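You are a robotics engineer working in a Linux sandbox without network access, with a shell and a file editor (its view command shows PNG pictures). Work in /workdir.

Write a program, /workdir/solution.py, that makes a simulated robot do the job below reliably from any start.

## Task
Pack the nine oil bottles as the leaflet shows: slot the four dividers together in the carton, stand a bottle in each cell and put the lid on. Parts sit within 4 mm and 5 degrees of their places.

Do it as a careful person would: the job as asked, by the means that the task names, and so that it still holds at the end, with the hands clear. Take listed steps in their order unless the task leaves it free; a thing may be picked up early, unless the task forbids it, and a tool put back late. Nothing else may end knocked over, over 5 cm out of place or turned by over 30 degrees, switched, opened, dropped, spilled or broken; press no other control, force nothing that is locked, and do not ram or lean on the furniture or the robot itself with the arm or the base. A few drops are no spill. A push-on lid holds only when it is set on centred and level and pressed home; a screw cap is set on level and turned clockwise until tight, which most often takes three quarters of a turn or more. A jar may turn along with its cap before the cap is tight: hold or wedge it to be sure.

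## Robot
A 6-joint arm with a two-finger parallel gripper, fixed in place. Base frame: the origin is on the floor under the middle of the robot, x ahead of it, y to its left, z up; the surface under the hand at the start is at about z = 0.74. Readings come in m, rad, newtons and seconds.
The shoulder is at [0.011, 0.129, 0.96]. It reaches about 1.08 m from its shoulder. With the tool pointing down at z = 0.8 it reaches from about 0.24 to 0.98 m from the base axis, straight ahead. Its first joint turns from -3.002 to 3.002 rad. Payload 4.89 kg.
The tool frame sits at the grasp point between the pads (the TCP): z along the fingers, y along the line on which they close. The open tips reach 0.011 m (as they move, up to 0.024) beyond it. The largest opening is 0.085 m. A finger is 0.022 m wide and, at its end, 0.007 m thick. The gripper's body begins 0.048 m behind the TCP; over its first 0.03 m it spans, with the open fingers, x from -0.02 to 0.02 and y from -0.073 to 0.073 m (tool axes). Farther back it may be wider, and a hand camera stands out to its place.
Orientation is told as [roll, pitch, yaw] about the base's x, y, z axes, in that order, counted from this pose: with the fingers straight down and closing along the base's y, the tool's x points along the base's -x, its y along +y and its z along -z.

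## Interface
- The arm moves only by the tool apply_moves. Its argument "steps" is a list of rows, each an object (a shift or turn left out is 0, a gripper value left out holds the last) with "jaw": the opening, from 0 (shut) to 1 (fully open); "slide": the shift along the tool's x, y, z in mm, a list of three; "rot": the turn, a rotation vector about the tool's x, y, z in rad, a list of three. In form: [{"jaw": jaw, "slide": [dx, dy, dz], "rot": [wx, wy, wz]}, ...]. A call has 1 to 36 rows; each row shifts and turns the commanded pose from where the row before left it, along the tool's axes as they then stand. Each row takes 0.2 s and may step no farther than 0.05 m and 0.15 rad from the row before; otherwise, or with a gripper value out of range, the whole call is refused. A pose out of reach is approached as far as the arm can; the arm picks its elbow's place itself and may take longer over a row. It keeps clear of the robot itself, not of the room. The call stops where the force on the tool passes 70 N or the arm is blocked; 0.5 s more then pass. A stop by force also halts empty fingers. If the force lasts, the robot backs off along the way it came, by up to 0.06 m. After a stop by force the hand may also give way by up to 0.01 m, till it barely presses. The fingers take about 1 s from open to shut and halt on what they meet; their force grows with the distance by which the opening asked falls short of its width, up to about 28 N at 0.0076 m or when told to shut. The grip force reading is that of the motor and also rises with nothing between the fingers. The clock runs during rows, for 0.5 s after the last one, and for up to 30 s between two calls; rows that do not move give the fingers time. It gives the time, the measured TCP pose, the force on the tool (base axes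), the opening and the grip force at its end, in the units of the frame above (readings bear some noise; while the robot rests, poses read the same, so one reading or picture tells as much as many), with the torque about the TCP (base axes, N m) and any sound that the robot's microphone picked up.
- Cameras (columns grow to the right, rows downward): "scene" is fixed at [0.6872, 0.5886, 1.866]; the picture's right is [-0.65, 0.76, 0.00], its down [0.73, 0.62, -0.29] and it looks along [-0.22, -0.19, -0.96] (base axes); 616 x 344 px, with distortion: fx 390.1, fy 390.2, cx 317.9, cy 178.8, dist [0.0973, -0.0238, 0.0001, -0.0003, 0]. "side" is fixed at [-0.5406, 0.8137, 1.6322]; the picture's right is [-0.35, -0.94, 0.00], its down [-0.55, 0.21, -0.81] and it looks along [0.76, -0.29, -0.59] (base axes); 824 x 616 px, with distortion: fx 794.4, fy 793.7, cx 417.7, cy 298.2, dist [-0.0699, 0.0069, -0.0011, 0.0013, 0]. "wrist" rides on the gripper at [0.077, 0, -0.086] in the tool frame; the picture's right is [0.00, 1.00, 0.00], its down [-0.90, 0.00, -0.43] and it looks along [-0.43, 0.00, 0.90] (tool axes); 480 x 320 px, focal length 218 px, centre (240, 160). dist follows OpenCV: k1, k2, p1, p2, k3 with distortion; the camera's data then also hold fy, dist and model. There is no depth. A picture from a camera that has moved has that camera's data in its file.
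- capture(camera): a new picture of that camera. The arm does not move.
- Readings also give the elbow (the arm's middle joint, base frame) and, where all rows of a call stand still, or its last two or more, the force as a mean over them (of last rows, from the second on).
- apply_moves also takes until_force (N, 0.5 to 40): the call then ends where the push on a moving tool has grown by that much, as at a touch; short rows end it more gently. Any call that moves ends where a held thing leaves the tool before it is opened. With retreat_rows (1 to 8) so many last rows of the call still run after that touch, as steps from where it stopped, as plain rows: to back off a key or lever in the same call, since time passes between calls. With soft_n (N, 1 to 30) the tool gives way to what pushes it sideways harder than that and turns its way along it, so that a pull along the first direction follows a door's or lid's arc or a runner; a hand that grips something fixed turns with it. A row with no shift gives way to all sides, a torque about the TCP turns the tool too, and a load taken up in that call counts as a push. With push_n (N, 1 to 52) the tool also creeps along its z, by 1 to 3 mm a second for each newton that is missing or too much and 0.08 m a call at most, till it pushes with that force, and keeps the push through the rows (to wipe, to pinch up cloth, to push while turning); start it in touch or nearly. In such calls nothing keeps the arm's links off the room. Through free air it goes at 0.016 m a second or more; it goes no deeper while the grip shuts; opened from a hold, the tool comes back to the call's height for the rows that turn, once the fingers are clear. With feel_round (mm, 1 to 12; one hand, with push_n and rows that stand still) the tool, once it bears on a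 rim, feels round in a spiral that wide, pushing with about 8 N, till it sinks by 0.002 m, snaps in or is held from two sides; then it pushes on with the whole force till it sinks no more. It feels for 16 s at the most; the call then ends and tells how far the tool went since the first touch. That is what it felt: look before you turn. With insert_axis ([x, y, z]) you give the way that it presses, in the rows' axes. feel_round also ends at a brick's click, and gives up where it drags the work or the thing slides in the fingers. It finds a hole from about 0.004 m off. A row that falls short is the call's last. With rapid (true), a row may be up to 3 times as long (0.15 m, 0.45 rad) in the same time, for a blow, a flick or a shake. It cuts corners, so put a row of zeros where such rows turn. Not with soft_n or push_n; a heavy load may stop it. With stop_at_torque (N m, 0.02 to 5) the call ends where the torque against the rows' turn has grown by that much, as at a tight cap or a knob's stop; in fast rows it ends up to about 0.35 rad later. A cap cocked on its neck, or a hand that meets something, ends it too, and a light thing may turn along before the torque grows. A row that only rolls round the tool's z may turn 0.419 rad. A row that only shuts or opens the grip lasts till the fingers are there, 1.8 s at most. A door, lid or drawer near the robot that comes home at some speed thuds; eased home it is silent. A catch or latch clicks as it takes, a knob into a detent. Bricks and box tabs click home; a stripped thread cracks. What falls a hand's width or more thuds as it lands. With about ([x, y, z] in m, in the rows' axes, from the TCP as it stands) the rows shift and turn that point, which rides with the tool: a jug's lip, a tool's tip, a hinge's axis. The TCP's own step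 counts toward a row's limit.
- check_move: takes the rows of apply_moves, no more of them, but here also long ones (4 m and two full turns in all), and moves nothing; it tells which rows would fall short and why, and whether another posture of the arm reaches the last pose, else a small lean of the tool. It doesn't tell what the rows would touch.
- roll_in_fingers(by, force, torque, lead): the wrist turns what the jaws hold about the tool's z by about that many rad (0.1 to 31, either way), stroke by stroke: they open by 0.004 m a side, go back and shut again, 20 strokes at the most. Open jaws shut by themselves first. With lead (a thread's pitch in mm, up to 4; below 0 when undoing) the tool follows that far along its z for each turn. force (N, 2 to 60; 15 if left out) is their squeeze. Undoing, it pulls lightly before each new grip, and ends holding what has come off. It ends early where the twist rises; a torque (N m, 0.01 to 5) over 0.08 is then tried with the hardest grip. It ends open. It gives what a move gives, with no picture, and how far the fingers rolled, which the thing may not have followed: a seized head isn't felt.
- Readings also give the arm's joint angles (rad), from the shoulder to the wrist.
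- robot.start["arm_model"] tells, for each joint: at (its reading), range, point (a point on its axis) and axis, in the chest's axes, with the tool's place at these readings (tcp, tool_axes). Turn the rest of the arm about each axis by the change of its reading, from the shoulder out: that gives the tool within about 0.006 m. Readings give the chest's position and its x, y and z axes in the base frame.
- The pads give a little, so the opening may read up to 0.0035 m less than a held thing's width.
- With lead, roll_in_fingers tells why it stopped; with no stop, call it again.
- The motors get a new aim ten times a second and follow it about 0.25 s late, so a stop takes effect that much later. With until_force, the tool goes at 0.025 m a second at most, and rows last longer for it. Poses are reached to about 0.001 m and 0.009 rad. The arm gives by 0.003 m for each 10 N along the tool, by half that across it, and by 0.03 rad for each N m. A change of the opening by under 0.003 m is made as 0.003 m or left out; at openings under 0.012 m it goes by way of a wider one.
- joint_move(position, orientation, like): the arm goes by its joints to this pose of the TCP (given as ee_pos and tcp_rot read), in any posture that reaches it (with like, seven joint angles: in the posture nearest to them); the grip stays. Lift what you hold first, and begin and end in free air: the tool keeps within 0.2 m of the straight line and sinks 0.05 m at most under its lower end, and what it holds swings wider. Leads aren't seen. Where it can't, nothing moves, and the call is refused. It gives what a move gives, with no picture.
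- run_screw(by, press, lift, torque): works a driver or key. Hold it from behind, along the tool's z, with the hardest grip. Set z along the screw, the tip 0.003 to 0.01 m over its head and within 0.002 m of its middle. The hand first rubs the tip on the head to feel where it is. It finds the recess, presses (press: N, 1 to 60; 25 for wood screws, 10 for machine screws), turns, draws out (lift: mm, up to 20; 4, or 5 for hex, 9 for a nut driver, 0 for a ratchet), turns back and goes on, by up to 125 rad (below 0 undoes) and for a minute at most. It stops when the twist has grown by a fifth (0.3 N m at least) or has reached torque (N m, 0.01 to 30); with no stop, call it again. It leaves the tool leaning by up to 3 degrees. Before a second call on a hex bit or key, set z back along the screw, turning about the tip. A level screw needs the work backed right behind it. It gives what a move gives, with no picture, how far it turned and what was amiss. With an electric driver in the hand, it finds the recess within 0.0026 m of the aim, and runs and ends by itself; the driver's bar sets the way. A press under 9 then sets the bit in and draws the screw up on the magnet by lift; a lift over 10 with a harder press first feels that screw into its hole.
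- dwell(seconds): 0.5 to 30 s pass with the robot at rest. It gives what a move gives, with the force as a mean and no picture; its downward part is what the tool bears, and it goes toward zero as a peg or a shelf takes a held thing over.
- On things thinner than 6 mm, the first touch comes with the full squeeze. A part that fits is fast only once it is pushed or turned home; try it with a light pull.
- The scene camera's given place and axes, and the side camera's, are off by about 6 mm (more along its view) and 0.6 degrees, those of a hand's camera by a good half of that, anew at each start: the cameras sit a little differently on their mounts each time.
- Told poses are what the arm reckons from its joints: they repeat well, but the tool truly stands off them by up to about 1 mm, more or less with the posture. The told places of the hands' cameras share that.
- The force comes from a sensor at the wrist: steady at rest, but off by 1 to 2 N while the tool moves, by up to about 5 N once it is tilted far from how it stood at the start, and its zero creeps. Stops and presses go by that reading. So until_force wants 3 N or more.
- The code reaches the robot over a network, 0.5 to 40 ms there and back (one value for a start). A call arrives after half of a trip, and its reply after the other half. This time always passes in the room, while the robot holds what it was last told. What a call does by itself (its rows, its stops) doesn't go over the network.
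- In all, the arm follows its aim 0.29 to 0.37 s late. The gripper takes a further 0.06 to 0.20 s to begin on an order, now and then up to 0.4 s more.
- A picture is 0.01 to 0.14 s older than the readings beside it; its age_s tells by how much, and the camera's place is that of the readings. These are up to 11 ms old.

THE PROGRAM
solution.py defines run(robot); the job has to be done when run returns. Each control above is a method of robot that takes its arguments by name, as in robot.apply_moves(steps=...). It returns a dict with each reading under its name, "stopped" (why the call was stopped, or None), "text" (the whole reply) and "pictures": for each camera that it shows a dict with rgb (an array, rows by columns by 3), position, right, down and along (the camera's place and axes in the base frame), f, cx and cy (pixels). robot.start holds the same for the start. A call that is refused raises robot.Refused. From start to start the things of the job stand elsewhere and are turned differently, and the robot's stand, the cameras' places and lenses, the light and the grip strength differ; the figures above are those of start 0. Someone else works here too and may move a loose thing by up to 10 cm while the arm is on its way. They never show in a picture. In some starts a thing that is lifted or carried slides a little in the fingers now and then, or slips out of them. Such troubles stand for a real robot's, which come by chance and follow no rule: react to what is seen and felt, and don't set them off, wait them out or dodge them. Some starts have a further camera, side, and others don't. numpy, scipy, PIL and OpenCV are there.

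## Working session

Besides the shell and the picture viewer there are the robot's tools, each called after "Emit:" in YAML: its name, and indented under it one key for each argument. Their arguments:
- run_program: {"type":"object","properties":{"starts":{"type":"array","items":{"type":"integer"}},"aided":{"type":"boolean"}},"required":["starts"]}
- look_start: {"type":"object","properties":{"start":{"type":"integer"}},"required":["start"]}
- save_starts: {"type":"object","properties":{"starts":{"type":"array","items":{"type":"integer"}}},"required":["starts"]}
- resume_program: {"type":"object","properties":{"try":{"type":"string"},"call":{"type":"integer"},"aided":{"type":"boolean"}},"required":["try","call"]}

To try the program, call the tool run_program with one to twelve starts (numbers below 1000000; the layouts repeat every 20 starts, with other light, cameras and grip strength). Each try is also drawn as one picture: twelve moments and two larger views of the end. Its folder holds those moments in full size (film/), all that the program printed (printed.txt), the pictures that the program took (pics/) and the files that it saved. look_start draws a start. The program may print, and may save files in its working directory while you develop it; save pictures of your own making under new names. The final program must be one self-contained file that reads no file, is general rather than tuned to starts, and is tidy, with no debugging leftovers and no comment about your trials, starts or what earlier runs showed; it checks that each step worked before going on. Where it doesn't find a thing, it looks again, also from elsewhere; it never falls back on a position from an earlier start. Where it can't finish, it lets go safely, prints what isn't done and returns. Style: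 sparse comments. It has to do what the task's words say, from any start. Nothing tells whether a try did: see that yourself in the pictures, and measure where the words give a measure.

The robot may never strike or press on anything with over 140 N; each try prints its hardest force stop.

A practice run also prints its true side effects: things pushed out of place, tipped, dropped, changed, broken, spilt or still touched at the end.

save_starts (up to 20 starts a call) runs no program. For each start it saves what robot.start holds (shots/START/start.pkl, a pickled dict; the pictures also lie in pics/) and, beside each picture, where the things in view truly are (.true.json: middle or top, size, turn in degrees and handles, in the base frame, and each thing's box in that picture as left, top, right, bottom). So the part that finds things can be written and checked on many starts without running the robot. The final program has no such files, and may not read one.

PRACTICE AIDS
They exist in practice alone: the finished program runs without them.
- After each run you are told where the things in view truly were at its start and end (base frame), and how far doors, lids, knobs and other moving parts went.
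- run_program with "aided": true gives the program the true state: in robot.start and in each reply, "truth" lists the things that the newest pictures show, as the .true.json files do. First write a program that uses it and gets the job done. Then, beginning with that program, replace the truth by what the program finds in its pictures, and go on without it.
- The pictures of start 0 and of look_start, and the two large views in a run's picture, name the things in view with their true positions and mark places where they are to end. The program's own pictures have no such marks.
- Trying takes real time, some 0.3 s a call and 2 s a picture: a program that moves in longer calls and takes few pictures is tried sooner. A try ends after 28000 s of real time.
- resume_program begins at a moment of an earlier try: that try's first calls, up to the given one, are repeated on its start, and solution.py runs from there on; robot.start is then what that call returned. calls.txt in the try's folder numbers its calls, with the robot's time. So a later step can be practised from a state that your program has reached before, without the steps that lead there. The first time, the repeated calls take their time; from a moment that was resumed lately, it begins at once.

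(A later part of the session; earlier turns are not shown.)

View /workdir/runs/034_start303/film.png

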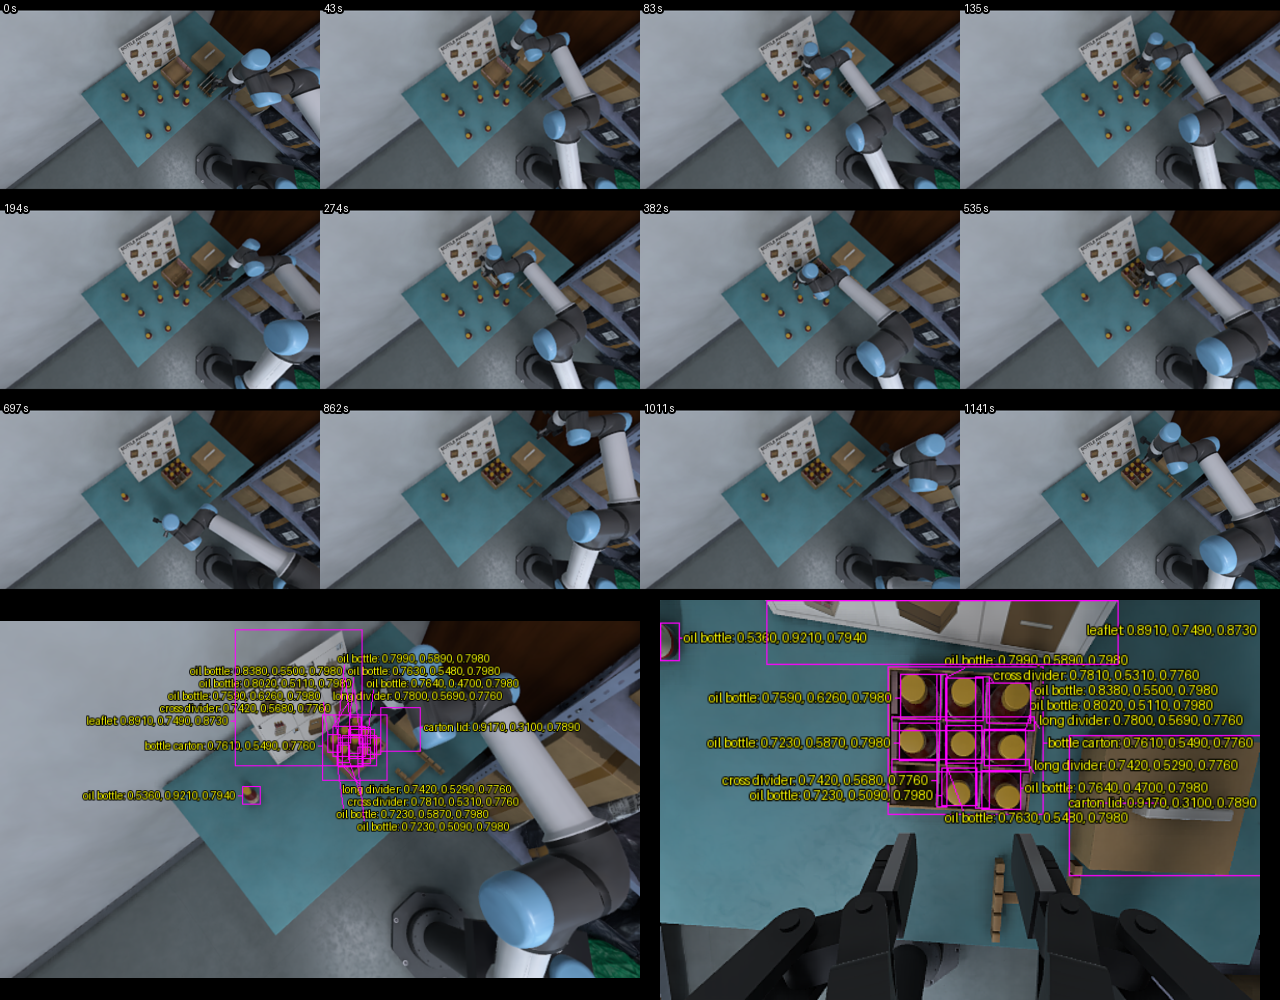

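```bash
cd /workdir && cat src/10_base.py src/20_view.py src/60_eyes.py src/65_scene.py
```

```text
"""Packs nine oil bottles: dividers into the carton, a bottle into each cell, lid on.

Poses are 4 x 4 matrices in the base frame, lengths in metres. A part's frame has its
origin in the middle of its underside, x along its length and z up.
"""
from collections import Counter, namedtuple
from contextlib import suppress
from copy import copy
from dataclasses import dataclass
from functools import cache, cached_property, partial
from itertools import product

import cv2
import numpy as np
from scipy.linalg import eigh
from scipy.spatial.transform import Rotation

inv, norm = np.linalg.inv, np.linalg.norm
X, Y, Z = np.eye(3)

TABLE = 0.74
CARTON = np.array([0.091, 0.084, 0.072])  # half length, half width, height
WALL, FLOOR, PITCH = 0.003, 0.004, 0.055
PAD_FACE, PAD_TOP = 0.081, 0.066
LONG = np.array([0.087, 0.0015, 0.064])
CROSS = np.array([0.080, 0.0015, 0.064])
STAND_FLOOR, STAND_PITCH = 0.006, 0.034
LID = np.array([0.096, 0.089, 0.070])
HANDLE = np.array([0.051, 0.0068, 0.099])
HANDLE_UNDERSIDE = 0.089
BODY_RADIUS, CAP_RADIUS = 0.023, 0.0135
BODY_TOP, CAP_FOOT, BOTTLE_TOP = 0.054, 0.089, 0.108
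SHOULDER_PROFILE = [(0.023, 0.045), (0.023, 0.0545), (0.0205, 0.062), (0.0155, 0.07)]
CAP_PROFILE = [(0.0135, 0.089), (0.0135, 0.107), (0.0128, 0.108)]


class Failed(Exception):
    """A step did not work."""


# ---------------------------------------------------------------- geometry

def move(v):
    T = np.eye(4)
    T[:3, 3] = v
    return T


def turn(v):
    T = np.eye(4)
    T[:3, :3] = cv2.Rodrigues(np.array(v, float))[0]
    return T


def nudge(x):
    return move(x[:3]) @ turn(x[3:6])


def rotvec(T):
    return Rotation.from_matrix(T[:3, :3]).as_rotvec()


def apply(T, points):
    return np.asarray(points) @ T[:3, :3].T + T[:3, 3]


def unit(v):
    return v / np.maximum(norm(v, axis=-1, keepdims=True), 1e-12)


def wrap(angle, period=2 * np.pi):
    return (angle + period / 2) % period - period / 2


def heading(T):
    return np.arctan2(T[1, 0], T[0, 0])


def standing(xy, z, yaw=0.0):
    return move([xy[0], xy[1], z]) @ turn(Z * yaw)


def apart(A, B):
    """Level distance between two poses."""
    return norm(A[:2, 3] - B[:2, 3])


def lean(T):
    return np.arccos(np.clip(T[2, 2], -1, 1))


def corners(size, foot=0.0):
    return np.array(list(product((-size[0], size[0]), (-size[1], size[1]), (foot, size[2]))))


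def ring(radius, z, count=16):
    a = np.linspace(0, 2 * np.pi, count, endpoint=False)
    return np.c_[radius * np.cos(a), radius * np.sin(a), np.full(count, z)]


def ramp(value, low, high):
    return np.clip((value - low) / (high - low), 0, 1)


DOWN = turn(Y * np.pi)
LAID = move([BOTTLE_TOP / 2, 0, BODY_RADIUS]) @ turn(-Y * np.pi / 2)  # a bottle in the frame of a fallen one
MOUNT = move([0.0768, 0, -0.0865]) @ turn([-0.3488, -0.3488, 1.5424])


# ---------------------------------------------------------------- pictures

class View:
    """A picture with its camera."""

    def __init__(self, picture):
        self.raw = picture["rgb"].astype(np.float32)
        axes = np.array([picture[k] for k in ("right", "down", "along")]).T
        self.pose = move(picture["position"])
        self.pose[:3, :3] = Rotation.from_matrix(axes).as_matrix()
        self.focal = np.array([picture["f"], picture.get("fy", picture["f"])])
        self.centre = np.array([picture["cx"], picture["cy"]]) - 0.5
        self.dist = picture.get("dist")
        self.free = np.zeros(self.raw.shape[:2], np.float32)
        self.free[2:-2, 2:-2] = 1

    def pixels(self, local):
        """Pixels of points given in the camera's frame."""
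        xy = np.clip(local[..., :2] / np.maximum(local[..., 2:], 1e-3), -1.6, 1.6)
        if self.dist is not None:
            r2 = (xy * xy).sum(-1, keepdims=True)
            xy = xy * (1 + self.dist[0] * r2 + self.dist[1] * r2 * r2)
        return xy * self.focal + self.centre

    def project(self, points):
        return self.pixels(apply(inv(self.pose), points))

    def shifted(self, mount):
        other = copy(self)
        other.pose, other.rgb = self.pose @ mount, self.rgb
        return other

    def without(self, bodies):
        """This view less the outlines of some convex bodies, each given as points."""
        other = self.shifted(np.eye(4))
        other.free = self.free.copy()
        for points in bodies:
            hull = cv2.convexHull(np.round(self.project(points)).astype(np.int32))
            cv2.fillConvexPoly(other.free, hull, 0)
            cv2.polylines(other.free, [hull], True, 0, 3)
        return other

    def sees(self, points):
        return sample(self.free, self.project(points)[None])[0] > 0.99

    @cached_property
    def rgb(self):
        """The picture with colour and brightness balanced on the teal table."""
        r, g, b = np.moveaxis(cv2.blur(self.raw, (5, 5)) + 1, 2, 0)
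        teal = (r < 0.83 * g) & (b < 1.25 * g) & (b > 0.75 * g) & (g > 45)
        if teal.mean() < 0.04:
            return self.raw
        level = np.median(g[teal])
        cast = np.array([np.median((r / g)[teal]) / 0.67, 1, np.median((b / g)[teal]) / 1.02])
        return self.raw * (np.clip(100 / level, 0.7, 1.5) / cast**0.8).astype(np.float32)

    @cached_property
    def classes(self):
        r, g, b = np.moveaxis(np.log(cv2.GaussianBlur(self.rgb, (0, 0), 0.6) + 4), 2, 0)
        warm, blue = r - g, b - g
        lit = ramp(g, 3.0, 3.5)
        red = ramp(warm, 0.42, 0.6)
        yellow = ramp(blue, -0.55, -0.75) * ramp(g, 3.7, 4.1) * (1 - red)
        brown = ramp(warm, 0.04, 0.13) * (1 - red) * (1 - yellow) * lit
        pink = brown * ramp(blue + 0.5 * warm, -0.12, 0.0) * ramp(warm, 0.12, 0.2)
        return {
            "table": ramp(warm, -0.12, -0.25),
            "card": brown * ramp(blue, -0.1, -0.2),
            "carton": brown,
            "pink": pink,
            "yellow": yellow,
            "red": red,
            "pale": ramp(np.abs(warm - 0.02), 0.17, 0.1) * ramp(blue, -0.24, -0.16) * ramp(g, 3.7, 4.1),
            "white": ramp(np.abs(warm), 0.17, 0.1) * ramp(blue, -0.24, -0.14) * ramp(g, 4.4, 4.7),
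            "ridge": ramp(cv2.morphologyEx(r, cv2.MORPH_TOPHAT, np.ones((9, 9))), 0.1, 0.5) * lit,
        }


def sample(image, uv, method=cv2.INTER_LINEAR):
    return cv2.remap(image, uv.astype(np.float32), None, method)


# ---------------------------------------------------------------- finding parts by their colours

# A pattern is a list of level patches (colour, height, x, y, half length, half width, weight).

def both_ends(colour, z, x, y, half_x, half_y, weight):
    return [(colour, z, s * x, s * y, half_x, half_y, weight / 2) for s in (1, -1)]


def surround(colour, z, size, weight, gap=0.007, half=0.005):
    return (both_ends(colour, z, size[0] + gap, 0, half, size[1], weight / 2)
            + both_ends(colour, z, 0, size[1] + gap, size[0], half, weight / 2))


def box_pattern(colour, size):
    pattern = []
    for z in (0, size[2]):
        pattern += surround(colour, z, size, 0.5, gap=-0.005, half=0.004)
        pattern += surround(colour, z, size, -0.3)
    return pattern


LID_PATTERN = (box_pattern("card", LID)
               + both_ends("card", LID[2], 0, 0.055, 0.08, 0.025, 0.4)
               + [("white", HANDLE[2], 0, 0, 0.047, 0.004, 0.6)])

CARTON_PATTERN = (box_pattern("carton", CARTON)
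                  + both_ends("pink", PAD_TOP, 0.0835, 0, 0.003, 0.07, 0.7)
                  + [("table", CARTON[2], 0, 0, 0.08, 0.07, -0.6),
                     ("white", CARTON[2], 0, 0, 0.08, 0.07, -0.6)])

BOTTLE_PATTERN = [("yellow", BOTTLE_TOP, 0, 0, 0.01, 0.01, 0.5),
                  ("yellow", CAP_FOOT, 0, 0, 0.01, 0.01, 0.5),
                  ("table", BODY_TOP, 0, 0, 0.015, 0.015, -0.5),
                  ("white", BODY_TOP, 0, 0, 0.015, 0.015, -0.5)]

FALLEN_PATTERN = [("yellow", 0.028, -0.0445, 0, 0.007, 0.009, 0.5),
                  ("red", 0.032, -0.012, 0, 0.008, 0.01, 0.3),
                  ("table", 0.03, 0.027, 0, 0.024, 0.02, -0.8),
                  ("table", 0.023, 0.02, 0.033, 0.03, 0.003, 0.1),
                  ("table", 0.023, 0.02, -0.033, 0.03, 0.003, 0.1)]


def stand_pattern(sizes):
    """The top edges of dividers that stand side by side, the first one at the origin."""
    patches = []
    for slot, size in enumerate(sizes):
        y, z, length = slot * STAND_PITCH, STAND_FLOOR + size[2], size[0]
        patches += [("ridge", z, 0, y, length, 0, 0.8),
                    ("card" if size is LONG else "pale", z, 0, y, length, 0.002, 0.3)]
        for s in (1, -1):
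            patches += [("ridge", z, 0, y + s * 0.006, length, 0, -0.4),
                        ("ridge", z, s * (length - 0.006), y, 0.005, 0, 0.1),
                        ("ridge", z, s * (length + 0.007), y, 0.005, 0, -0.1)]
    return [(*patch[:6], patch[6] / len(sizes)) for patch in patches]


def search(view, pattern, table, centre, reach, cell, yaws, count=1, spacing=0.04):
    """The best places of a pattern within reach of centre, as (score, xy, yaw)."""
    size = max(np.hypot(abs(p[2]) + p[4], abs(p[3]) + p[5]) for p in pattern)
    inner = int(reach / cell)
    outer = inner + int(size / cell) + 2
    steps = np.arange(-outer, outer + 1) * cell
    grid = np.stack(np.meshgrid(steps, steps), -1) + centre
    planes = {}
    for colour, z in {p[:2] for p in pattern}:
        uv = view.project(np.dstack([grid, np.full(grid.shape[:2], table + z)]))
        planes[colour, z] = sample(((view.classes[colour] - 0.2) * view.free).astype(np.float32), uv) + 0.2

    core = slice(outer - inner, outer + inner + 1)
    offsets = grid[core, core] - centre
    penalty = 10 * (norm(offsets, axis=2) > reach)
    found = []
    for yaw in yaws:
        M = cv2.getRotationMatrix2D((outer, outer), np.degrees(yaw), 1)
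        turned = {key: cv2.warpAffine(plane, M, plane.shape) for key, plane in planes.items()}
        means = cache(lambda key, *half: cv2.blur(turned[key], [2 * int(h / cell) + 1 for h in half]))
        score = -penalty.astype(np.float32)
        for colour, z, x, y, half_x, half_y, weight in pattern:
            mean = means((colour, z), half_x, half_y)
            i, j = round(y / cell), round(x / cell)
            score += weight * mean[core.start + i:core.stop + i, core.start + j:core.stop + j]
        for _ in range(count):
            _, best, _, (j, i) = cv2.minMaxLoc(score)
            found.append((best, centre + turn(Z * yaw)[:2, :2] @ offsets[i, j], yaw))
            cv2.circle(score, (j, i), int(spacing / cell), -10, -1)
    kept = []
    for hit in sorted(found, key=lambda h: -h[0]):
        if len(kept) < count and all(norm(hit[1] - k[1]) > spacing for k in kept):
            kept.append(hit)
    return kept


# ---------------------------------------------------------------- looking

# How far a part may be shifted and turned from where it is thought to be.
UNCALIBRATED = (0.01, 0.01, 0.006, 0, 0, 0.1)
ON_TABLE = (0.01, 0.01, 0.0006, 0, 0, 0.1)
BETWEEN_FINGERS = (0.002, 0.005, 0.0006, 0, 0, 0.02)
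SLIDING = (0.0007, 0.0007, 0.01, 0, 0, 0)
TIPPING = (0.003, 0.003, 0.01, 0.06, 0.06)
SURE, FAIR, LIKELY = 0.55, 0.45, 0.3  # support asked of a fit; the most of a new sighting


class Eyes:
    def __init__(self, robot, arm):
        self.robot, self.arm = robot, arm
        self.mount, self.table, self.spread = MOUNT, TABLE, UNCALIBRATED

    def snap(self):
        """A picture of the hand's camera at rest, less the fingers."""
        self.arm.follow([self.arm.aim])
        view = View(self.robot.capture(camera="wrist")["pictures"]["wrist"])
        tool = view.pose @ inv(MOUNT)
        tool[:3, 3] = self.arm.pose[:3, 3]
        view.pose = tool @ self.mount
        view.free[-15:] = 0
        fingers = [list(product(*zip(*box))) for box in hand_boxes(self.arm.opening)[4:]]
        return view.without([apply(tool, points) for points in fingers])

    def tool(self, view):
        return view.pose @ inv(self.mount)

    def look_at(self, xy, distance, spin=0.2, slope=0.0):
        """Goes where the hand's camera sees a place clear of the fingers, and takes a picture."""
        target = standing(xy, self.table + 0.06)
        ahead = distance * unit(np.array([0, -0.2, 1]))
        for slope in np.arange(slope, 0.9, 0.05):
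            T = turn(Z * self.arm.polar(target)[1]) @ turn(-Y * slope) @ turn(Z * (np.pi + spin)) @ slanted(0.25)
            T = move(target[:3, 3] - apply(T @ MOUNT, ahead)) @ T
            T = raised(T, max(self.arm.safe_height - T[2, 3], 0))
            if self.arm.reaches(T, 0.3):
                break
        self.arm.travel(self.arm.drawn_in(T))
        return self.snap()

    def confirm(self, view, kind, pose, need=LIKELY, edges=None, spread=None):
        """The exact pose of a standing part that is about where it is thought to be, or None."""
        pose = standing(pose[:2, 3], pose[2, 3], heading(pose))
        spread = np.multiply(spread or self.spread, (1, 1, 1, 1, 1, not kind.round))
        fits = [fit([view], edges or kind.edges, pose, spread, windows) for windows in ((3, 1.5), (9, 5, 3, 1.5))]
        best = max(fits, key=lambda f: f.support)
        return best.pose if best.support >= need else None

    def candidates(self, view, kind, centre, reach, count):
        cell, yaws = (0.002, [0]) if kind.round else (0.003, np.arange(0, kind.period, 0.09))
        hits = search(view, kind.pattern, self.table, centre, reach, cell, yaws, count, 0.025)
        return [standing(xy, self.table, yaw) for score, xy, yaw in hits if score > 0.35]

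    def recognise(self, view, kind, centre, reach):
        """Poses of all parts of a kind within reach of a place."""
        poses = []
        for guess in self.candidates(view, kind, centre, reach, 2 if kind is LID_KIND else 12):
            pose = self.confirm(view, kind, guess, SURE)
            if pose is not None and all(apart(pose, other) > 0.02 for other in poses):
                poses.append(pose)
        return poses

    def stand(self, view, kinds, centre, reach):
        """How well some dividers show in their stand, and those dividers."""
        pattern = stand_pattern([kind.size for kind in kinds])
        (_, xy, yaw), = search(view, pattern, self.table, centre, reach, 0.002, np.arange(0, 2 * np.pi, 0.035))
        slots = apply(standing(xy, 0, yaw), np.outer(range(len(kinds)), Y * STAND_PITCH))[:, :2]
        # Each divider may lean in its slot.
        hits = [search(view, stand_pattern([kind.size]), self.table, slot, 0.006, 0.001,
                       yaw + np.arange(-2, 3) * 0.015)[0] for kind, slot in zip(kinds, slots)]
        return (np.mean([score for score, _, _ in hits]),
                [Part(kind, standing(xy, self.table + STAND_FLOOR, yaw)) for kind, (_, xy, yaw) in zip(kinds, hits)])

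    def calibrate(self, views, carton):
        """Finds the camera's true place on the hand from views of the carton; returns the carton."""
        result = fit(views, carton_edges, carton, ON_TABLE, (24, 16, 12, 9, 6, 4, 3, 2, 1.5),
                     mount_spread=(0.005,) * 3 + (0.008,) * 3)
        if result.support < 0.65:
            return None
        self.mount, self.table, self.spread = self.mount @ result.mount, result.pose[2, 3], ON_TABLE
        return result.pose

    def in_hand(self, view, kind, gripped):
        """The pose of a held part in the tool's frame, where it may have slid or tipped; or None."""
        tool = self.tool(view)
        guesses = [tool @ gripped @ move(-Z * slid) for slid in np.arange(0, 0.03, 0.005)]

        def best(spread, windows):
            return max((fit([view], kind.edges, guess, spread, windows, inv(gripped)[:3, 3]) for guess in guesses),
                       key=lambda result: result.support - 8 * abs(result.pose[2, 3] - guesses[0][2, 3]))

        slid = best(SLIDING, (6, 3, 1.5))
        tipped = best(TIPPING + (0,), (6, 3, 1.5)) if kind.round else best(TIPPING + (0.01,), (16, 10, 6, 3, 1.5))
        rolled = not kind.round and tipped.support >= FAIR and lean(inv(slid.pose) @ tipped.pose) > 0.03
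        if slid.support >= FAIR and not rolled:
            return inv(tool) @ slid.pose
        return inv(tool) @ tipped.pose if tipped.support >= LIKELY else None


# ---------------------------------------------------------------- what is where

class Scene:
    """The carton, what is packed in it and what still waits on the table."""

    def __init__(self, arm, eyes):
        self.arm, self.eyes = arm, eyes
        self.carton = self.home = None
        self.packed, self.loose = [], []
        self.last_seen = {}
        self.spots = []  # where bottles have stood

    def contents(self, carton):
        return [Part(step.kind, carton @ step.pose) for step in self.packed]

    def solids(self, without=None):
        parts = [Part(CARTON_KIND, self.carton)] + self.contents(self.carton) + self.loose
        return solids_of([part for part in parts if part is not without])

    def waiting(self, kind):
        return [part for part in self.loose if part.kind is kind]

    def forget(self, part):
        self.last_seen[part.kind] = part.pose[:2, 3]
        self.loose = [other for other in self.loose if other is not part
                      and not (part.kind in DIVIDER_KINDS and other.kind in DIVIDER_KINDS)]

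    def sweep(self, centre):
        """Places to look at, on both sides of a place."""
        angle = self.arm.polar(standing(centre, 0))[1]
        return [self.arm.base[:2] + radius * np.array([np.cos(angle + side), np.sin(angle + side)])
                for radius, side in ((0.7, -0.28), (0.92, -0.28), (0.88, 0.3), (0.7, 0.6), (0.62, 0.2))]

    def see_carton(self, view, centre=None, reach=0.13):
        """Brings the carton's pose up to date, if the view shows it."""
        known = self.carton
        centre = known[:2, 3] if centre is None else centre

        def guesses():
            if known is not None:
                yield known, LIKELY
            for pose in self.eyes.candidates(view, CARTON_KIND, centre, reach, 2):
                yield (pose if known is None else turned_like(pose, known, CARTON_KIND)), SURE

        for guess, need in guesses():
            pose = self.eyes.confirm(view.without(bodies_of(self.contents(guess))), CARTON_KIND, guess, need)
            if pose is not None:
                self.carton = standing(pose[:2, 3], self.eyes.table, heading(pose))
                if known is None or apart(pose, known) > 0.02:
                    self.home = self.carton
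                return True
        return False

    def find_carton(self, centre, distance=0.42):
        for place in [centre] + self.sweep(centre):
            view = self.eyes.look_at(place, distance)
            if self.see_carton(view, place, 0.3):
                return view
            distance = 0.42
        raise Failed("the carton was not found")

    def calibrate(self, centre):
        for _ in range(3):
            views = [self.find_carton(centre)]
            centre = self.carton[:2, 3]
            views += [self.eyes.look_at(centre, *vantage)
                      for vantage in ((0.24, -1.3), (0.3, 0.2, 0.35), (0.24, 1.7), (0.21, 0.2))]
            carton = self.eyes.calibrate(views, self.carton)
            if carton is not None:
                self.carton = self.home = carton
                return
        raise Failed("the carton could not be measured")

    def note(self, view, kind, centre, reach):
        """Adds the parts of a kind that a view shows on the table."""
        for pose in self.eyes.recognise(view, kind, centre, reach):
            if (np.abs((inv(self.carton) @ pose)[:2, 3]) < CARTON[:2]).all():
                continue
            same = [part for part in self.waiting(kind) if kind is LID_KIND or apart(part.pose, pose) < 0.035]
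            if same:
                same[0].pose = turned_like(pose, same[0].pose, kind)
            else:
                self.loose.append(Part(kind, pose))
                if kind is BOTTLE_KIND:
                    self.spots.append(pose)

    def note_stand(self, view, centre, reach):
        """Adds the dividers, if a view shows their stand and a closer look bears that out."""
        kinds = [step.kind for step in DIVIDER_STEPS if step not in self.packed]
        carton = [apply(self.carton, corners(CARTON))]
        score, parts = self.eyes.stand(view.without(carton), kinds, centre, reach)
        if score > 0.6:
            centre = np.mean([part.pose[:2, 3] for part in parts], 0)
            score, parts = self.eyes.stand(self.eyes.look_at(centre, 0.28).without(carton), kinds, centre, 0.13)
            if score > 1.0:
                self.loose += parts

    def survey(self, wanted):
        """Looks round until it knows of so many waiting parts of each kind, or has looked everywhere."""
        places = [self.last_seen[kind] for kind in wanted if kind in self.last_seen]
        for place in places + self.sweep(self.carton[:2, 3]):
            short = [kind for kind, count in wanted.items() if len(self.waiting(kind)) < count]
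            if not short:
                return
            view = self.eyes.look_at(place, 0.4)
            self.note(view, BOTTLE_KIND, place, 0.4)
            if LID_KIND in short:
                self.note(view, LID_KIND, place, 0.3)
            if FALLEN_KIND in short:
                self.note(view.without(bodies_of(self.contents(self.carton))), FALLEN_KIND, place, 0.4)
            if any(kind in DIVIDER_KINDS for kind in short):
                self.note_stand(view, place, 0.3)
```

```bash
cd /workdir && cat src/70_job.py
```

```text
# ---------------------------------------------------------------- the job

HOVER = 0.08
OFFSETS = [0.0015 * way for way in (0 * Y, 0 * Y, Y, -Y, X, -X, 2 * Y, -2 * Y)]  # of the tries to put a part in
Plan = namedtuple("Plan", "cost grasp source target")


class Job:
    def __init__(self, robot):
        self.robot = robot
        self.arm = Arm(robot)
        self.eyes = Eyes(robot, self.arm)
        self.scene = Scene(self.arm, self.eyes)
        self.steps = DIVIDER_STEPS + BOTTLE_STEPS + [LID_STEP]
        self.placed = Counter()  # how often each step has been done
        self.part = None  # the part in the hand, as it stood
        self.gripped = self.held = None  # its pose in the tool's frame, at first and now

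    @property
    def todo(self):
        return [step for step in self.steps if step not in self.scene.packed]

    # ------------------------------------------------------------ planning

    def row_by_row(self):
        """The cells in the leaflet's order: rows along the long dividers, from the back to the front."""
        base = apply(inv(self.scene.carton), self.arm.base)
        return sorted(BOTTLE_STEPS, key=lambda step: (step.pose[1, 3] * base[1], step.pose[0, 3] * base[0]))

    def ways(self, kind, pose):
        """The poses that look the same as a part's, each with a cost."""
        if not kind.round:
            return [(0, pose @ turn(Z * spin)) for spin in np.arange(0, 2 * np.pi, kind.period)]
        return [(0.3 * abs(spin - 0.15), standing(pose[:2, 3], pose[2, 3], self.arm.outward(pose) + spin))
                for spin in np.arange(-1.35, 1.7, 0.25)]

    def best_way(self, kind, ways, grasp, solids):
        """The cheapest way that the arm reaches with room for the open hand, as (cost, pose)."""
        best = (np.inf, None)
        for cost, pose in sorted(ways, key=lambda way: way[0]):
            tool = pose @ grasp
            if cost < best[0] and self.arm.reaches(tool) and self.arm.reaches(raised(tool, kind.lift)):
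                room = self.arm.room(tool, kind.opening, solids, self.eyes.table)
                cost += 100 * max(0.01 - room, 0)
                if room > 0.001 and cost < best[0]:
                    best = (cost, pose)
        return best

    def plan(self, kind, grasps, sources, targets, solids):
        best = Plan(np.inf, None, None, None)
        for cost, grasp in sorted(grasps, key=lambda grasp: grasp[0]):
            if cost >= best.cost:
                break
            taking, source = self.best_way(kind, sources, grasp, solids)
            if cost + taking < best.cost:
                leaving, target = self.best_way(kind, targets, grasp, solids)
                if cost + taking + leaving < best.cost:
                    best = Plan(cost + taking + leaving, grasp, source, target)
        return best

    def choose(self, kind, targets):
        """A part for one of some targets, and how to take it."""
        scene = self.scene
        if not scene.waiting(kind):
            scene.survey({kind: 1})
        if not scene.waiting(kind):
            raise Failed(f"no {kind.name} was found")
        parts = ([part for part in scene.waiting(kind) if apart(part.pose, targets[0][1]) < 0.02]
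                 or scene.waiting(kind)[:1 if kind in DIVIDER_KINDS else None])
        plans = [(part, self.plan(kind, kind.grasps, self.ways(kind, part.pose), targets, scene.solids(part)))
                 for part in parts]
        part, plan = min(plans, key=lambda pair: pair[1].cost - self.arm.polar(pair[0].pose)[0])
        if plan.grasp is None:
            scene.forget(part)
            raise Failed(f"no grip takes the {kind.name} to its place")
        return part, plan

    def awkward(self, carton):
        """How many of the open places no easy grip would reach."""
        return sum(not any(self.arm.reaches(raised(pose @ grasp, step.kind.lift), 0.25)
                           for _, pose in self.ways(step.kind, carton @ step.pose)
                           for cost, grasp in step.kind.grasps if cost < 0.3)
                   for step in self.todo if step is not LID_STEP)

    def draw_carton_in(self):
        """Slides a carton that stands too far off a little closer, by its near wall."""
        arm, scene, kind = self.arm, self.scene, CARTON_KIND
        least, goal = self.awkward(scene.carton), None
        others = solids_of(scene.loose)
        foot = corners(CARTON)[[0, 2, 6, 4, 0]]
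        foot = np.vstack([np.linspace(a, b, 15) for a, b in zip(foot, foot[1:])])
        shifts = [(x, y, yaw) for x, y in product(np.arange(-5, 6) * 0.007, repeat=2)
                  for yaw in np.arange(-2, 3) * 0.12 if np.hypot(x, y) < 0.036]
        for x, y, yaw in sorted(shifts, key=lambda s: np.hypot(*s[:2]) + 0.11 * abs(s[2])):
            if not least:
                break
            pose = scene.home @ standing((x, y), 0, yaw)
            count = self.awkward(pose)
            if count < least and clearance(apply(pose, foot), others) > 0.006:
                least, goal = count, pose
        if goal is None:
            return
        walls = [turn(Z * yaw) @ standing((0, y), CARTON[2] + 0.006, flip) @ DOWN for flip in (0, np.pi)
                 for yaw, y in ((0, 0.0825), (0, -0.0825), (np.pi / 2, 0.086), (np.pi / 2, -0.086))]
        plan = self.plan(kind, [(10 * arm.polar(scene.carton @ wall)[0], wall) for wall in walls],
                         [(0, scene.carton)], [(0, goal)], others + solids_of(scene.contents(scene.carton)))
        if plan.grasp is None:
            return
        arm.travel(raised(scene.carton @ plan.grasp, kind.lift), kind.opening)
        if not arm.go(scene.carton @ plan.grasp, 0.005, until_force=5):
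            arm.grip(0)
            if self.grips(kind):
                arm.go(goal @ plan.grasp, 0.003, until_force=20)
                scene.carton = goal
            arm.grip(kind.opening)
        arm.go(raised(arm.aim, kind.lift))
        scene.find_carton(scene.carton[:2, 3], 0.26)

    # ------------------------------------------------------------ handling

    def grips(self, kind):
        return kind.widths[0] < self.arm.opening < kind.widths[1]

    def approach(self, kind, targets):
        """Brings the open fingers round a part. Returns the part and the plan."""
        arm, eyes, scene = self.arm, self.eyes, self.scene
        doubted = None
        for _ in range(5):
            part, plan = self.choose(kind, targets)
            arm.travel(backed(plan.source @ plan.grasp, HOVER), kind.opening)
            view = eyes.snap()
            pose = eyes.confirm(view, kind, plan.source, 0.4)
            if pose is None:
                scene.forget(part)
            else:
                part.pose = pose
            scene.note(view, BOTTLE_KIND, plan.source[:2, 3], 0.16)
            if pose is None or self.best_way(kind, [(0, pose)], plan.grasp, scene.solids(part))[1] is None:
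                continue

            tool = pose @ plan.grasp
            arm.go(backed(tool, HOVER - 0.01))
            if not arm.go(tool, 0.005, until_force=5):
                # A close look may fail on a part that is still there, so it only counts once.
                seen = eyes.confirm(eyes.snap(), kind, pose, spread=BETWEEN_FINGERS)
                if ((seen is not None and apart(seen, pose) < 0.004)
                        or (doubted is not None and apart(doubted, pose) < 0.003)):
                    part.pose = pose
                    return part, plan
                doubted = pose
            arm.go(backed(tool, HOVER), 0.01)
        raise Failed(f"the {kind.name} could not be approached")

    def check_hold(self):
        """Looks how the part sits in the fingers. Returns the view, less the part."""
        kind = self.part.kind
        if not self.grips(kind):
            raise Failed(f"the {kind.name} slipped out of the fingers")
        view = self.eyes.snap()
        held = self.eyes.in_hand(view, kind, self.gripped) if kind in (BOTTLE_KIND, LID_KIND) else None
        if held is not None:
            self.held = held
        self.arm.safe_height = self.eyes.table + max(CARRY_HEIGHT + inv(self.held)[2, 3], EMPTY_HEIGHT)
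        return view.without(bodies_of([Part(kind, self.eyes.tool(view) @ self.held)]))

    def pick(self, kind, targets):
        """Lifts a part. Returns the target that it can be taken to."""
        arm = self.arm
        part, plan = self.approach(kind, targets)
        arm.grip(0)
        self.part, self.gripped, self.held = part, inv(plan.grasp), inv(plan.grasp)
        self.scene.loose.remove(part)
        if not self.grips(kind):
            raise Failed(f"the fingers missed the {kind.name}")
        arm.follow(line(arm.aim, raised(arm.aim, 0.02), 0.005)
                   + line(raised(arm.aim, 0.02), raised(arm.aim, kind.lift), 0.015))
        self.check_hold()
        return plan.target

    def hold_over(self, seat, height):
        """Takes the held part to a height over a seat, wherever the carton now is. Returns the seat's place."""
        arm, scene = self.arm, self.scene
        for _ in range(5):
            place = scene.carton @ seat
            if not arm.reaches(raised(place, height - 0.03) @ inv(self.held), 0.1):
                raise Failed("the carton is out of reach")
            arm.travel(arm.drawn_in(raised(place, height) @ inv(self.held)))
            view = self.check_hold()
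            if self.part.kind is not LID_KIND and not scene.see_carton(view):
                scene.find_carton(scene.carton[:2, 3], 0.36)
            elif apart(scene.carton @ seat, place) < 0.008:
                return scene.carton @ seat
        raise Failed("the carton could not be followed")

    def lower(self, place, entry, push):
        """Lowers the held part until it meets something, and returns how far above its place that is."""
        arm = self.arm
        arm.go(raised(place, (arm.aim @ self.held)[2, 3] - place[2, 3]) @ inv(self.held), 0.004)
        for pose, step in entry:
            if arm.follow(line(arm.aim, place @ pose @ inv(self.held), step, 0.015), until_force=push):
                break
        return (arm.pose @ self.held)[2, 3] - place[2, 3]

    def back_out(self, height):
        self.arm.go(self.arm.drawn_in(raised(self.arm.aim, height)), 0.005)

    def square_up(self, seat):
        """Stands the held divider on the carton's wall, which levels it and tells how far down it hangs."""
        arm, across = self.arm, seat[:3, 1] * (CARTON - WALL / 2)

        def cost(wall):
            tool = raised(self.scene.carton @ wall, 0.02) @ inv(self.held)
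            twist = arm.joints(tool)[3] - arm.joints(self.scene.carton @ seat @ inv(self.held))[3]
            return not arm.reaches(tool), abs(twist) > 1, arm.polar(tool)[0]

        wall = min((standing(s * across, CARTON[2], heading(seat) + flip) for s in (1, -1) for flip in (0, np.pi)),
                   key=cost)
        for aside in (0, 0.0015, -0.0015):
            place = self.hold_over(wall, 0.04) @ move(Y * aside)
            short = self.lower(place, straight_entry((-0.012, 0.002)), 9)
            if short > -0.0045:
                self.held = inv(self.arm.pose) @ raised(self.arm.pose @ self.held, -short)
                return
            self.back_out(0.04)
        raise Failed("the divider missed the carton's wall")

    def release(self, distance=HOVER):
        self.arm.grip(self.part.kind.opening)
        self.arm.go(backed(self.arm.aim, distance), 0.01)
        self.part, self.arm.safe_height = None, self.eyes.table + EMPTY_HEIGHT

    def insert(self, seat):
        kind = self.part.kind
        height = FLOOR + kind.lift - seat[2, 3]
        for offset in OFFSETS:
            if kind in DIVIDER_KINDS:
                self.square_up(seat)
            short = self.lower(self.hold_over(seat, height) @ move(offset), kind.entry, kind.push)
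            if short < 0.008 or not self.grips(kind):
                return
            self.back_out(height - short)
            if kind is LID_KIND and short > 0.04:
                break
        if kind in DIVIDER_KINDS:
            self.square_up(seat)
        raise Failed(f"the {kind.name} would not go in")

    def set_down(self, pose):
        """Lowers the held part to a pose on the table. Returns whether it got there."""
        arm, tool = self.arm, pose @ inv(self.held)
        arm.travel(arm.drawn_in(raised(tool, self.part.kind.lift)))
        for height, step in ((0.08, 0.005), (0.03, 0.005), (-0.025, 0.0025)):
            if arm.go(raised(tool, height), step, until_force=5):
                break
        return arm.pose[2, 3] < tool[2, 3] + 0.025

    def let_go(self):
        """Sets a held part back where it stood, and opens the hand."""
        part, arm = self.part, self.arm
        if part is None:
            return
        if self.grips(part.kind) and (arm.pose @ self.held)[2, 3] > part.pose[2, 3] + 0.005:
            self.set_down(part.pose)
        self.release(HOVER if arm.pose[2, 3] < self.eyes.table + 0.13 else 0.005)
        self.scene.forget(part)

    def stand_up(self):
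        """Stands a fallen bottle on a free spot; one that lies awkwardly is first laid there with its cap inward."""
        scene = self.scene
        free = [(spot, clearance(spot[None, :3, 3], scene.solids())) for spot in scene.spots]
        free.sort(key=lambda pair: abs(self.arm.polar(pair[0])[0] - 0.74) + 10 * max(0.12 - pair[1], 0))
        spots = [spot for spot, room in free[:3] if room > 0.06]
        if not spots:
            raise Failed("there is no free spot for a fallen bottle")
        targets = [(cost, pose @ inv(LAID)) for spot in spots for cost, pose in self.ways(BOTTLE_KIND, spot)]
        targets += [(3, standing(spot[:2, 3], spot[2, 3], self.arm.polar(spot)[1] + 0.2)) for spot in spots]
        target = self.pick(FALLEN_KIND, targets)
        if not self.set_down(target):
            scene.spots = [spot for spot in scene.spots if apart(spot, target) > 0.06]
            raise Failed("the spot for the fallen bottle is taken")
        self.release()
        scene.last_seen[BOTTLE_KIND] = scene.last_seen[FALLEN_KIND] = target[:2, 3]

    # ------------------------------------------------------------ checking

    def pressed_home(self, step):
        """Presses on a divider with shut fingers. Returns how far its top stays above its place."""
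        arm = self.arm
        top = (self.scene.carton @ step.pose)[2, 3] + step.kind.size[2]

        def tip(tool):
            return apply(tool, hand_points(0))[:, 2].min()

        arm.go(raised(arm.aim, top + 0.012 - tip(arm.aim)), 0.01)
        arm.grip(0)
        arm.go(raised(arm.aim, -0.022), 0.002, until_force=12)
        excess = tip(arm.pose) - top
        arm.go(raised(arm.aim, 0.03), 0.01)
        return excess

    def check_cell(self, view, step):
        """Books a cell as packed, or as still open. Returns whether a bottle stands in it."""
        scene = self.scene
        place = scene.carton @ step.pose
        pose = self.eyes.confirm(view, BOTTLE_KIND, place, edges=cap_edges)
        scene.loose = [part for part in scene.loose if apart(part.pose, place) > 0.02]
        scene.packed = [other for other in scene.packed if other is not step]
        if pose is None:
            return False
        if apart(pose, place) < (0.003 if self.placed[step] < 3 else 0.005):
            scene.packed.append(step)
        else:
            scene.loose.append(Part(BOTTLE_KIND, pose))
        return True

    def take_stock(self):
        """Measures the carton anew and checks every cell."""
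        scene = self.scene
        view = scene.find_carton(scene.carton[:2, 3], 0.3)
        if all(step in scene.packed for step in DIVIDER_STEPS):
            for step in BOTTLE_STEPS:
                self.check_cell(view, step)

    def lid_is_on(self):
        place = self.scene.carton @ LID_STEP.pose
        for spin, slope in ((0.2, 0.0), (1.0, 0.3)):
            view = self.eyes.look_at(place[:2, 3], 0.32, spin, slope)
            result = fit([view], lid_edges, place, (0.01, 0.01, 0.01, 0.05, 0.05, 0.1), (9, 5, 3, 1.5))
            if result.support >= LIKELY and result.pose[2, 3] < place[2, 3] + 0.006 and lean(result.pose) < 0.06:
                return True
        return False

    def pack(self, step):
        """Puts a step's part in. One that does not sit right stays waiting where it is, to be taken again."""
        scene, kind = self.scene, step.kind
        target = self.pick(kind, self.ways(kind, scene.carton @ step.pose))
        self.insert(inv(scene.carton) @ target)
        self.placed[step] += 1
        if kind is BOTTLE_KIND:
            self.release()
            view = self.eyes.snap()
            scene.see_carton(view.without(bodies_of([Part(kind, scene.carton @ step.pose)])), reach=0.01)
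            if self.check_cell(view, step) and self.placed[step] < 4:
                return
        elif kind is LID_KIND:
            self.release(0.04)
            if self.lid_is_on():
                scene.packed.append(step)
        else:
            self.release(0.002)
            excess = self.pressed_home(step)
            if abs(excess) < 0.0035:
                scene.packed.append(step)
            elif excess > 0:
                scene.loose.append(Part(kind, raised(scene.carton @ step.pose, excess)))
        if step not in scene.packed:
            raise Failed(f"the {kind.name} does not sit right")

    # ------------------------------------------------------------ the whole

    def prepare(self):
        arm, scene = self.arm, self.scene
        view = View(self.robot.start["pictures"]["scene"])
        middle = view.pose[:2, 3] + view.pose[:2, 2] * (TABLE - view.pose[2, 3]) / view.pose[2, 2]
        hints = [pose[:2, 3] for pose in self.eyes.candidates(view, CARTON_KIND, middle, 0.35, 1)] + [middle]
        # The hand comes out over the table before it turns.
        open_air = np.r_[arm.base[:2] + 0.55 * unit(hints[0] - arm.base[:2]), TABLE + 0.34]
        arm.go(move(open_air - arm.aim[:3, 3]) @ arm.aim, 0.04)
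        scene.calibrate(hints[0])
        scene.survey({LONG_KIND: 2, BOTTLE_KIND: 9, LID_KIND: 1})
        self.steps = DIVIDER_STEPS + self.row_by_row() + [LID_STEP]

    def advance(self):
        scene = self.scene
        if self.todo == [LID_STEP]:
            self.take_stock()
        step = self.todo[0]
        if step.kind is BOTTLE_KIND and not scene.waiting(BOTTLE_KIND):
            scene.survey({BOTTLE_KIND: 1})
            if not scene.waiting(BOTTLE_KIND):
                self.stand_up()
                return
        self.draw_carton_in()
        self.pack(step)

    def work(self):
        self.prepare()
        attempts, trouble = Counter(), Failed("a part would not stay in its place")
        while self.todo:
            attempts[len(self.todo)] += 1
            if attempts[len(self.todo)] > 8:
                raise trouble
            try:
                self.advance()
            except Failed as failure:
                print(f"Setback: {failure}.")
                trouble = failure
                self.let_go()
                self.take_stock()


def run(robot):
    job = Job(robot)
    try:
        job.work()
        print("Done: the dividers and the nine bottles are in the carton, and the lid is on.")
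    except Exception as trouble:
        with suppress(Failed, robot.Refused):
            job.let_go()
            job.arm.go(job.arm.drawn_in(raised(job.arm.aim, 0.06)))
        left = Counter(step.kind.name for step in job.todo)
        print(f"Stopped: {trouble}. Not packed: " + ", ".join(f"{n} x {name}" for name, n in left.items()))
```

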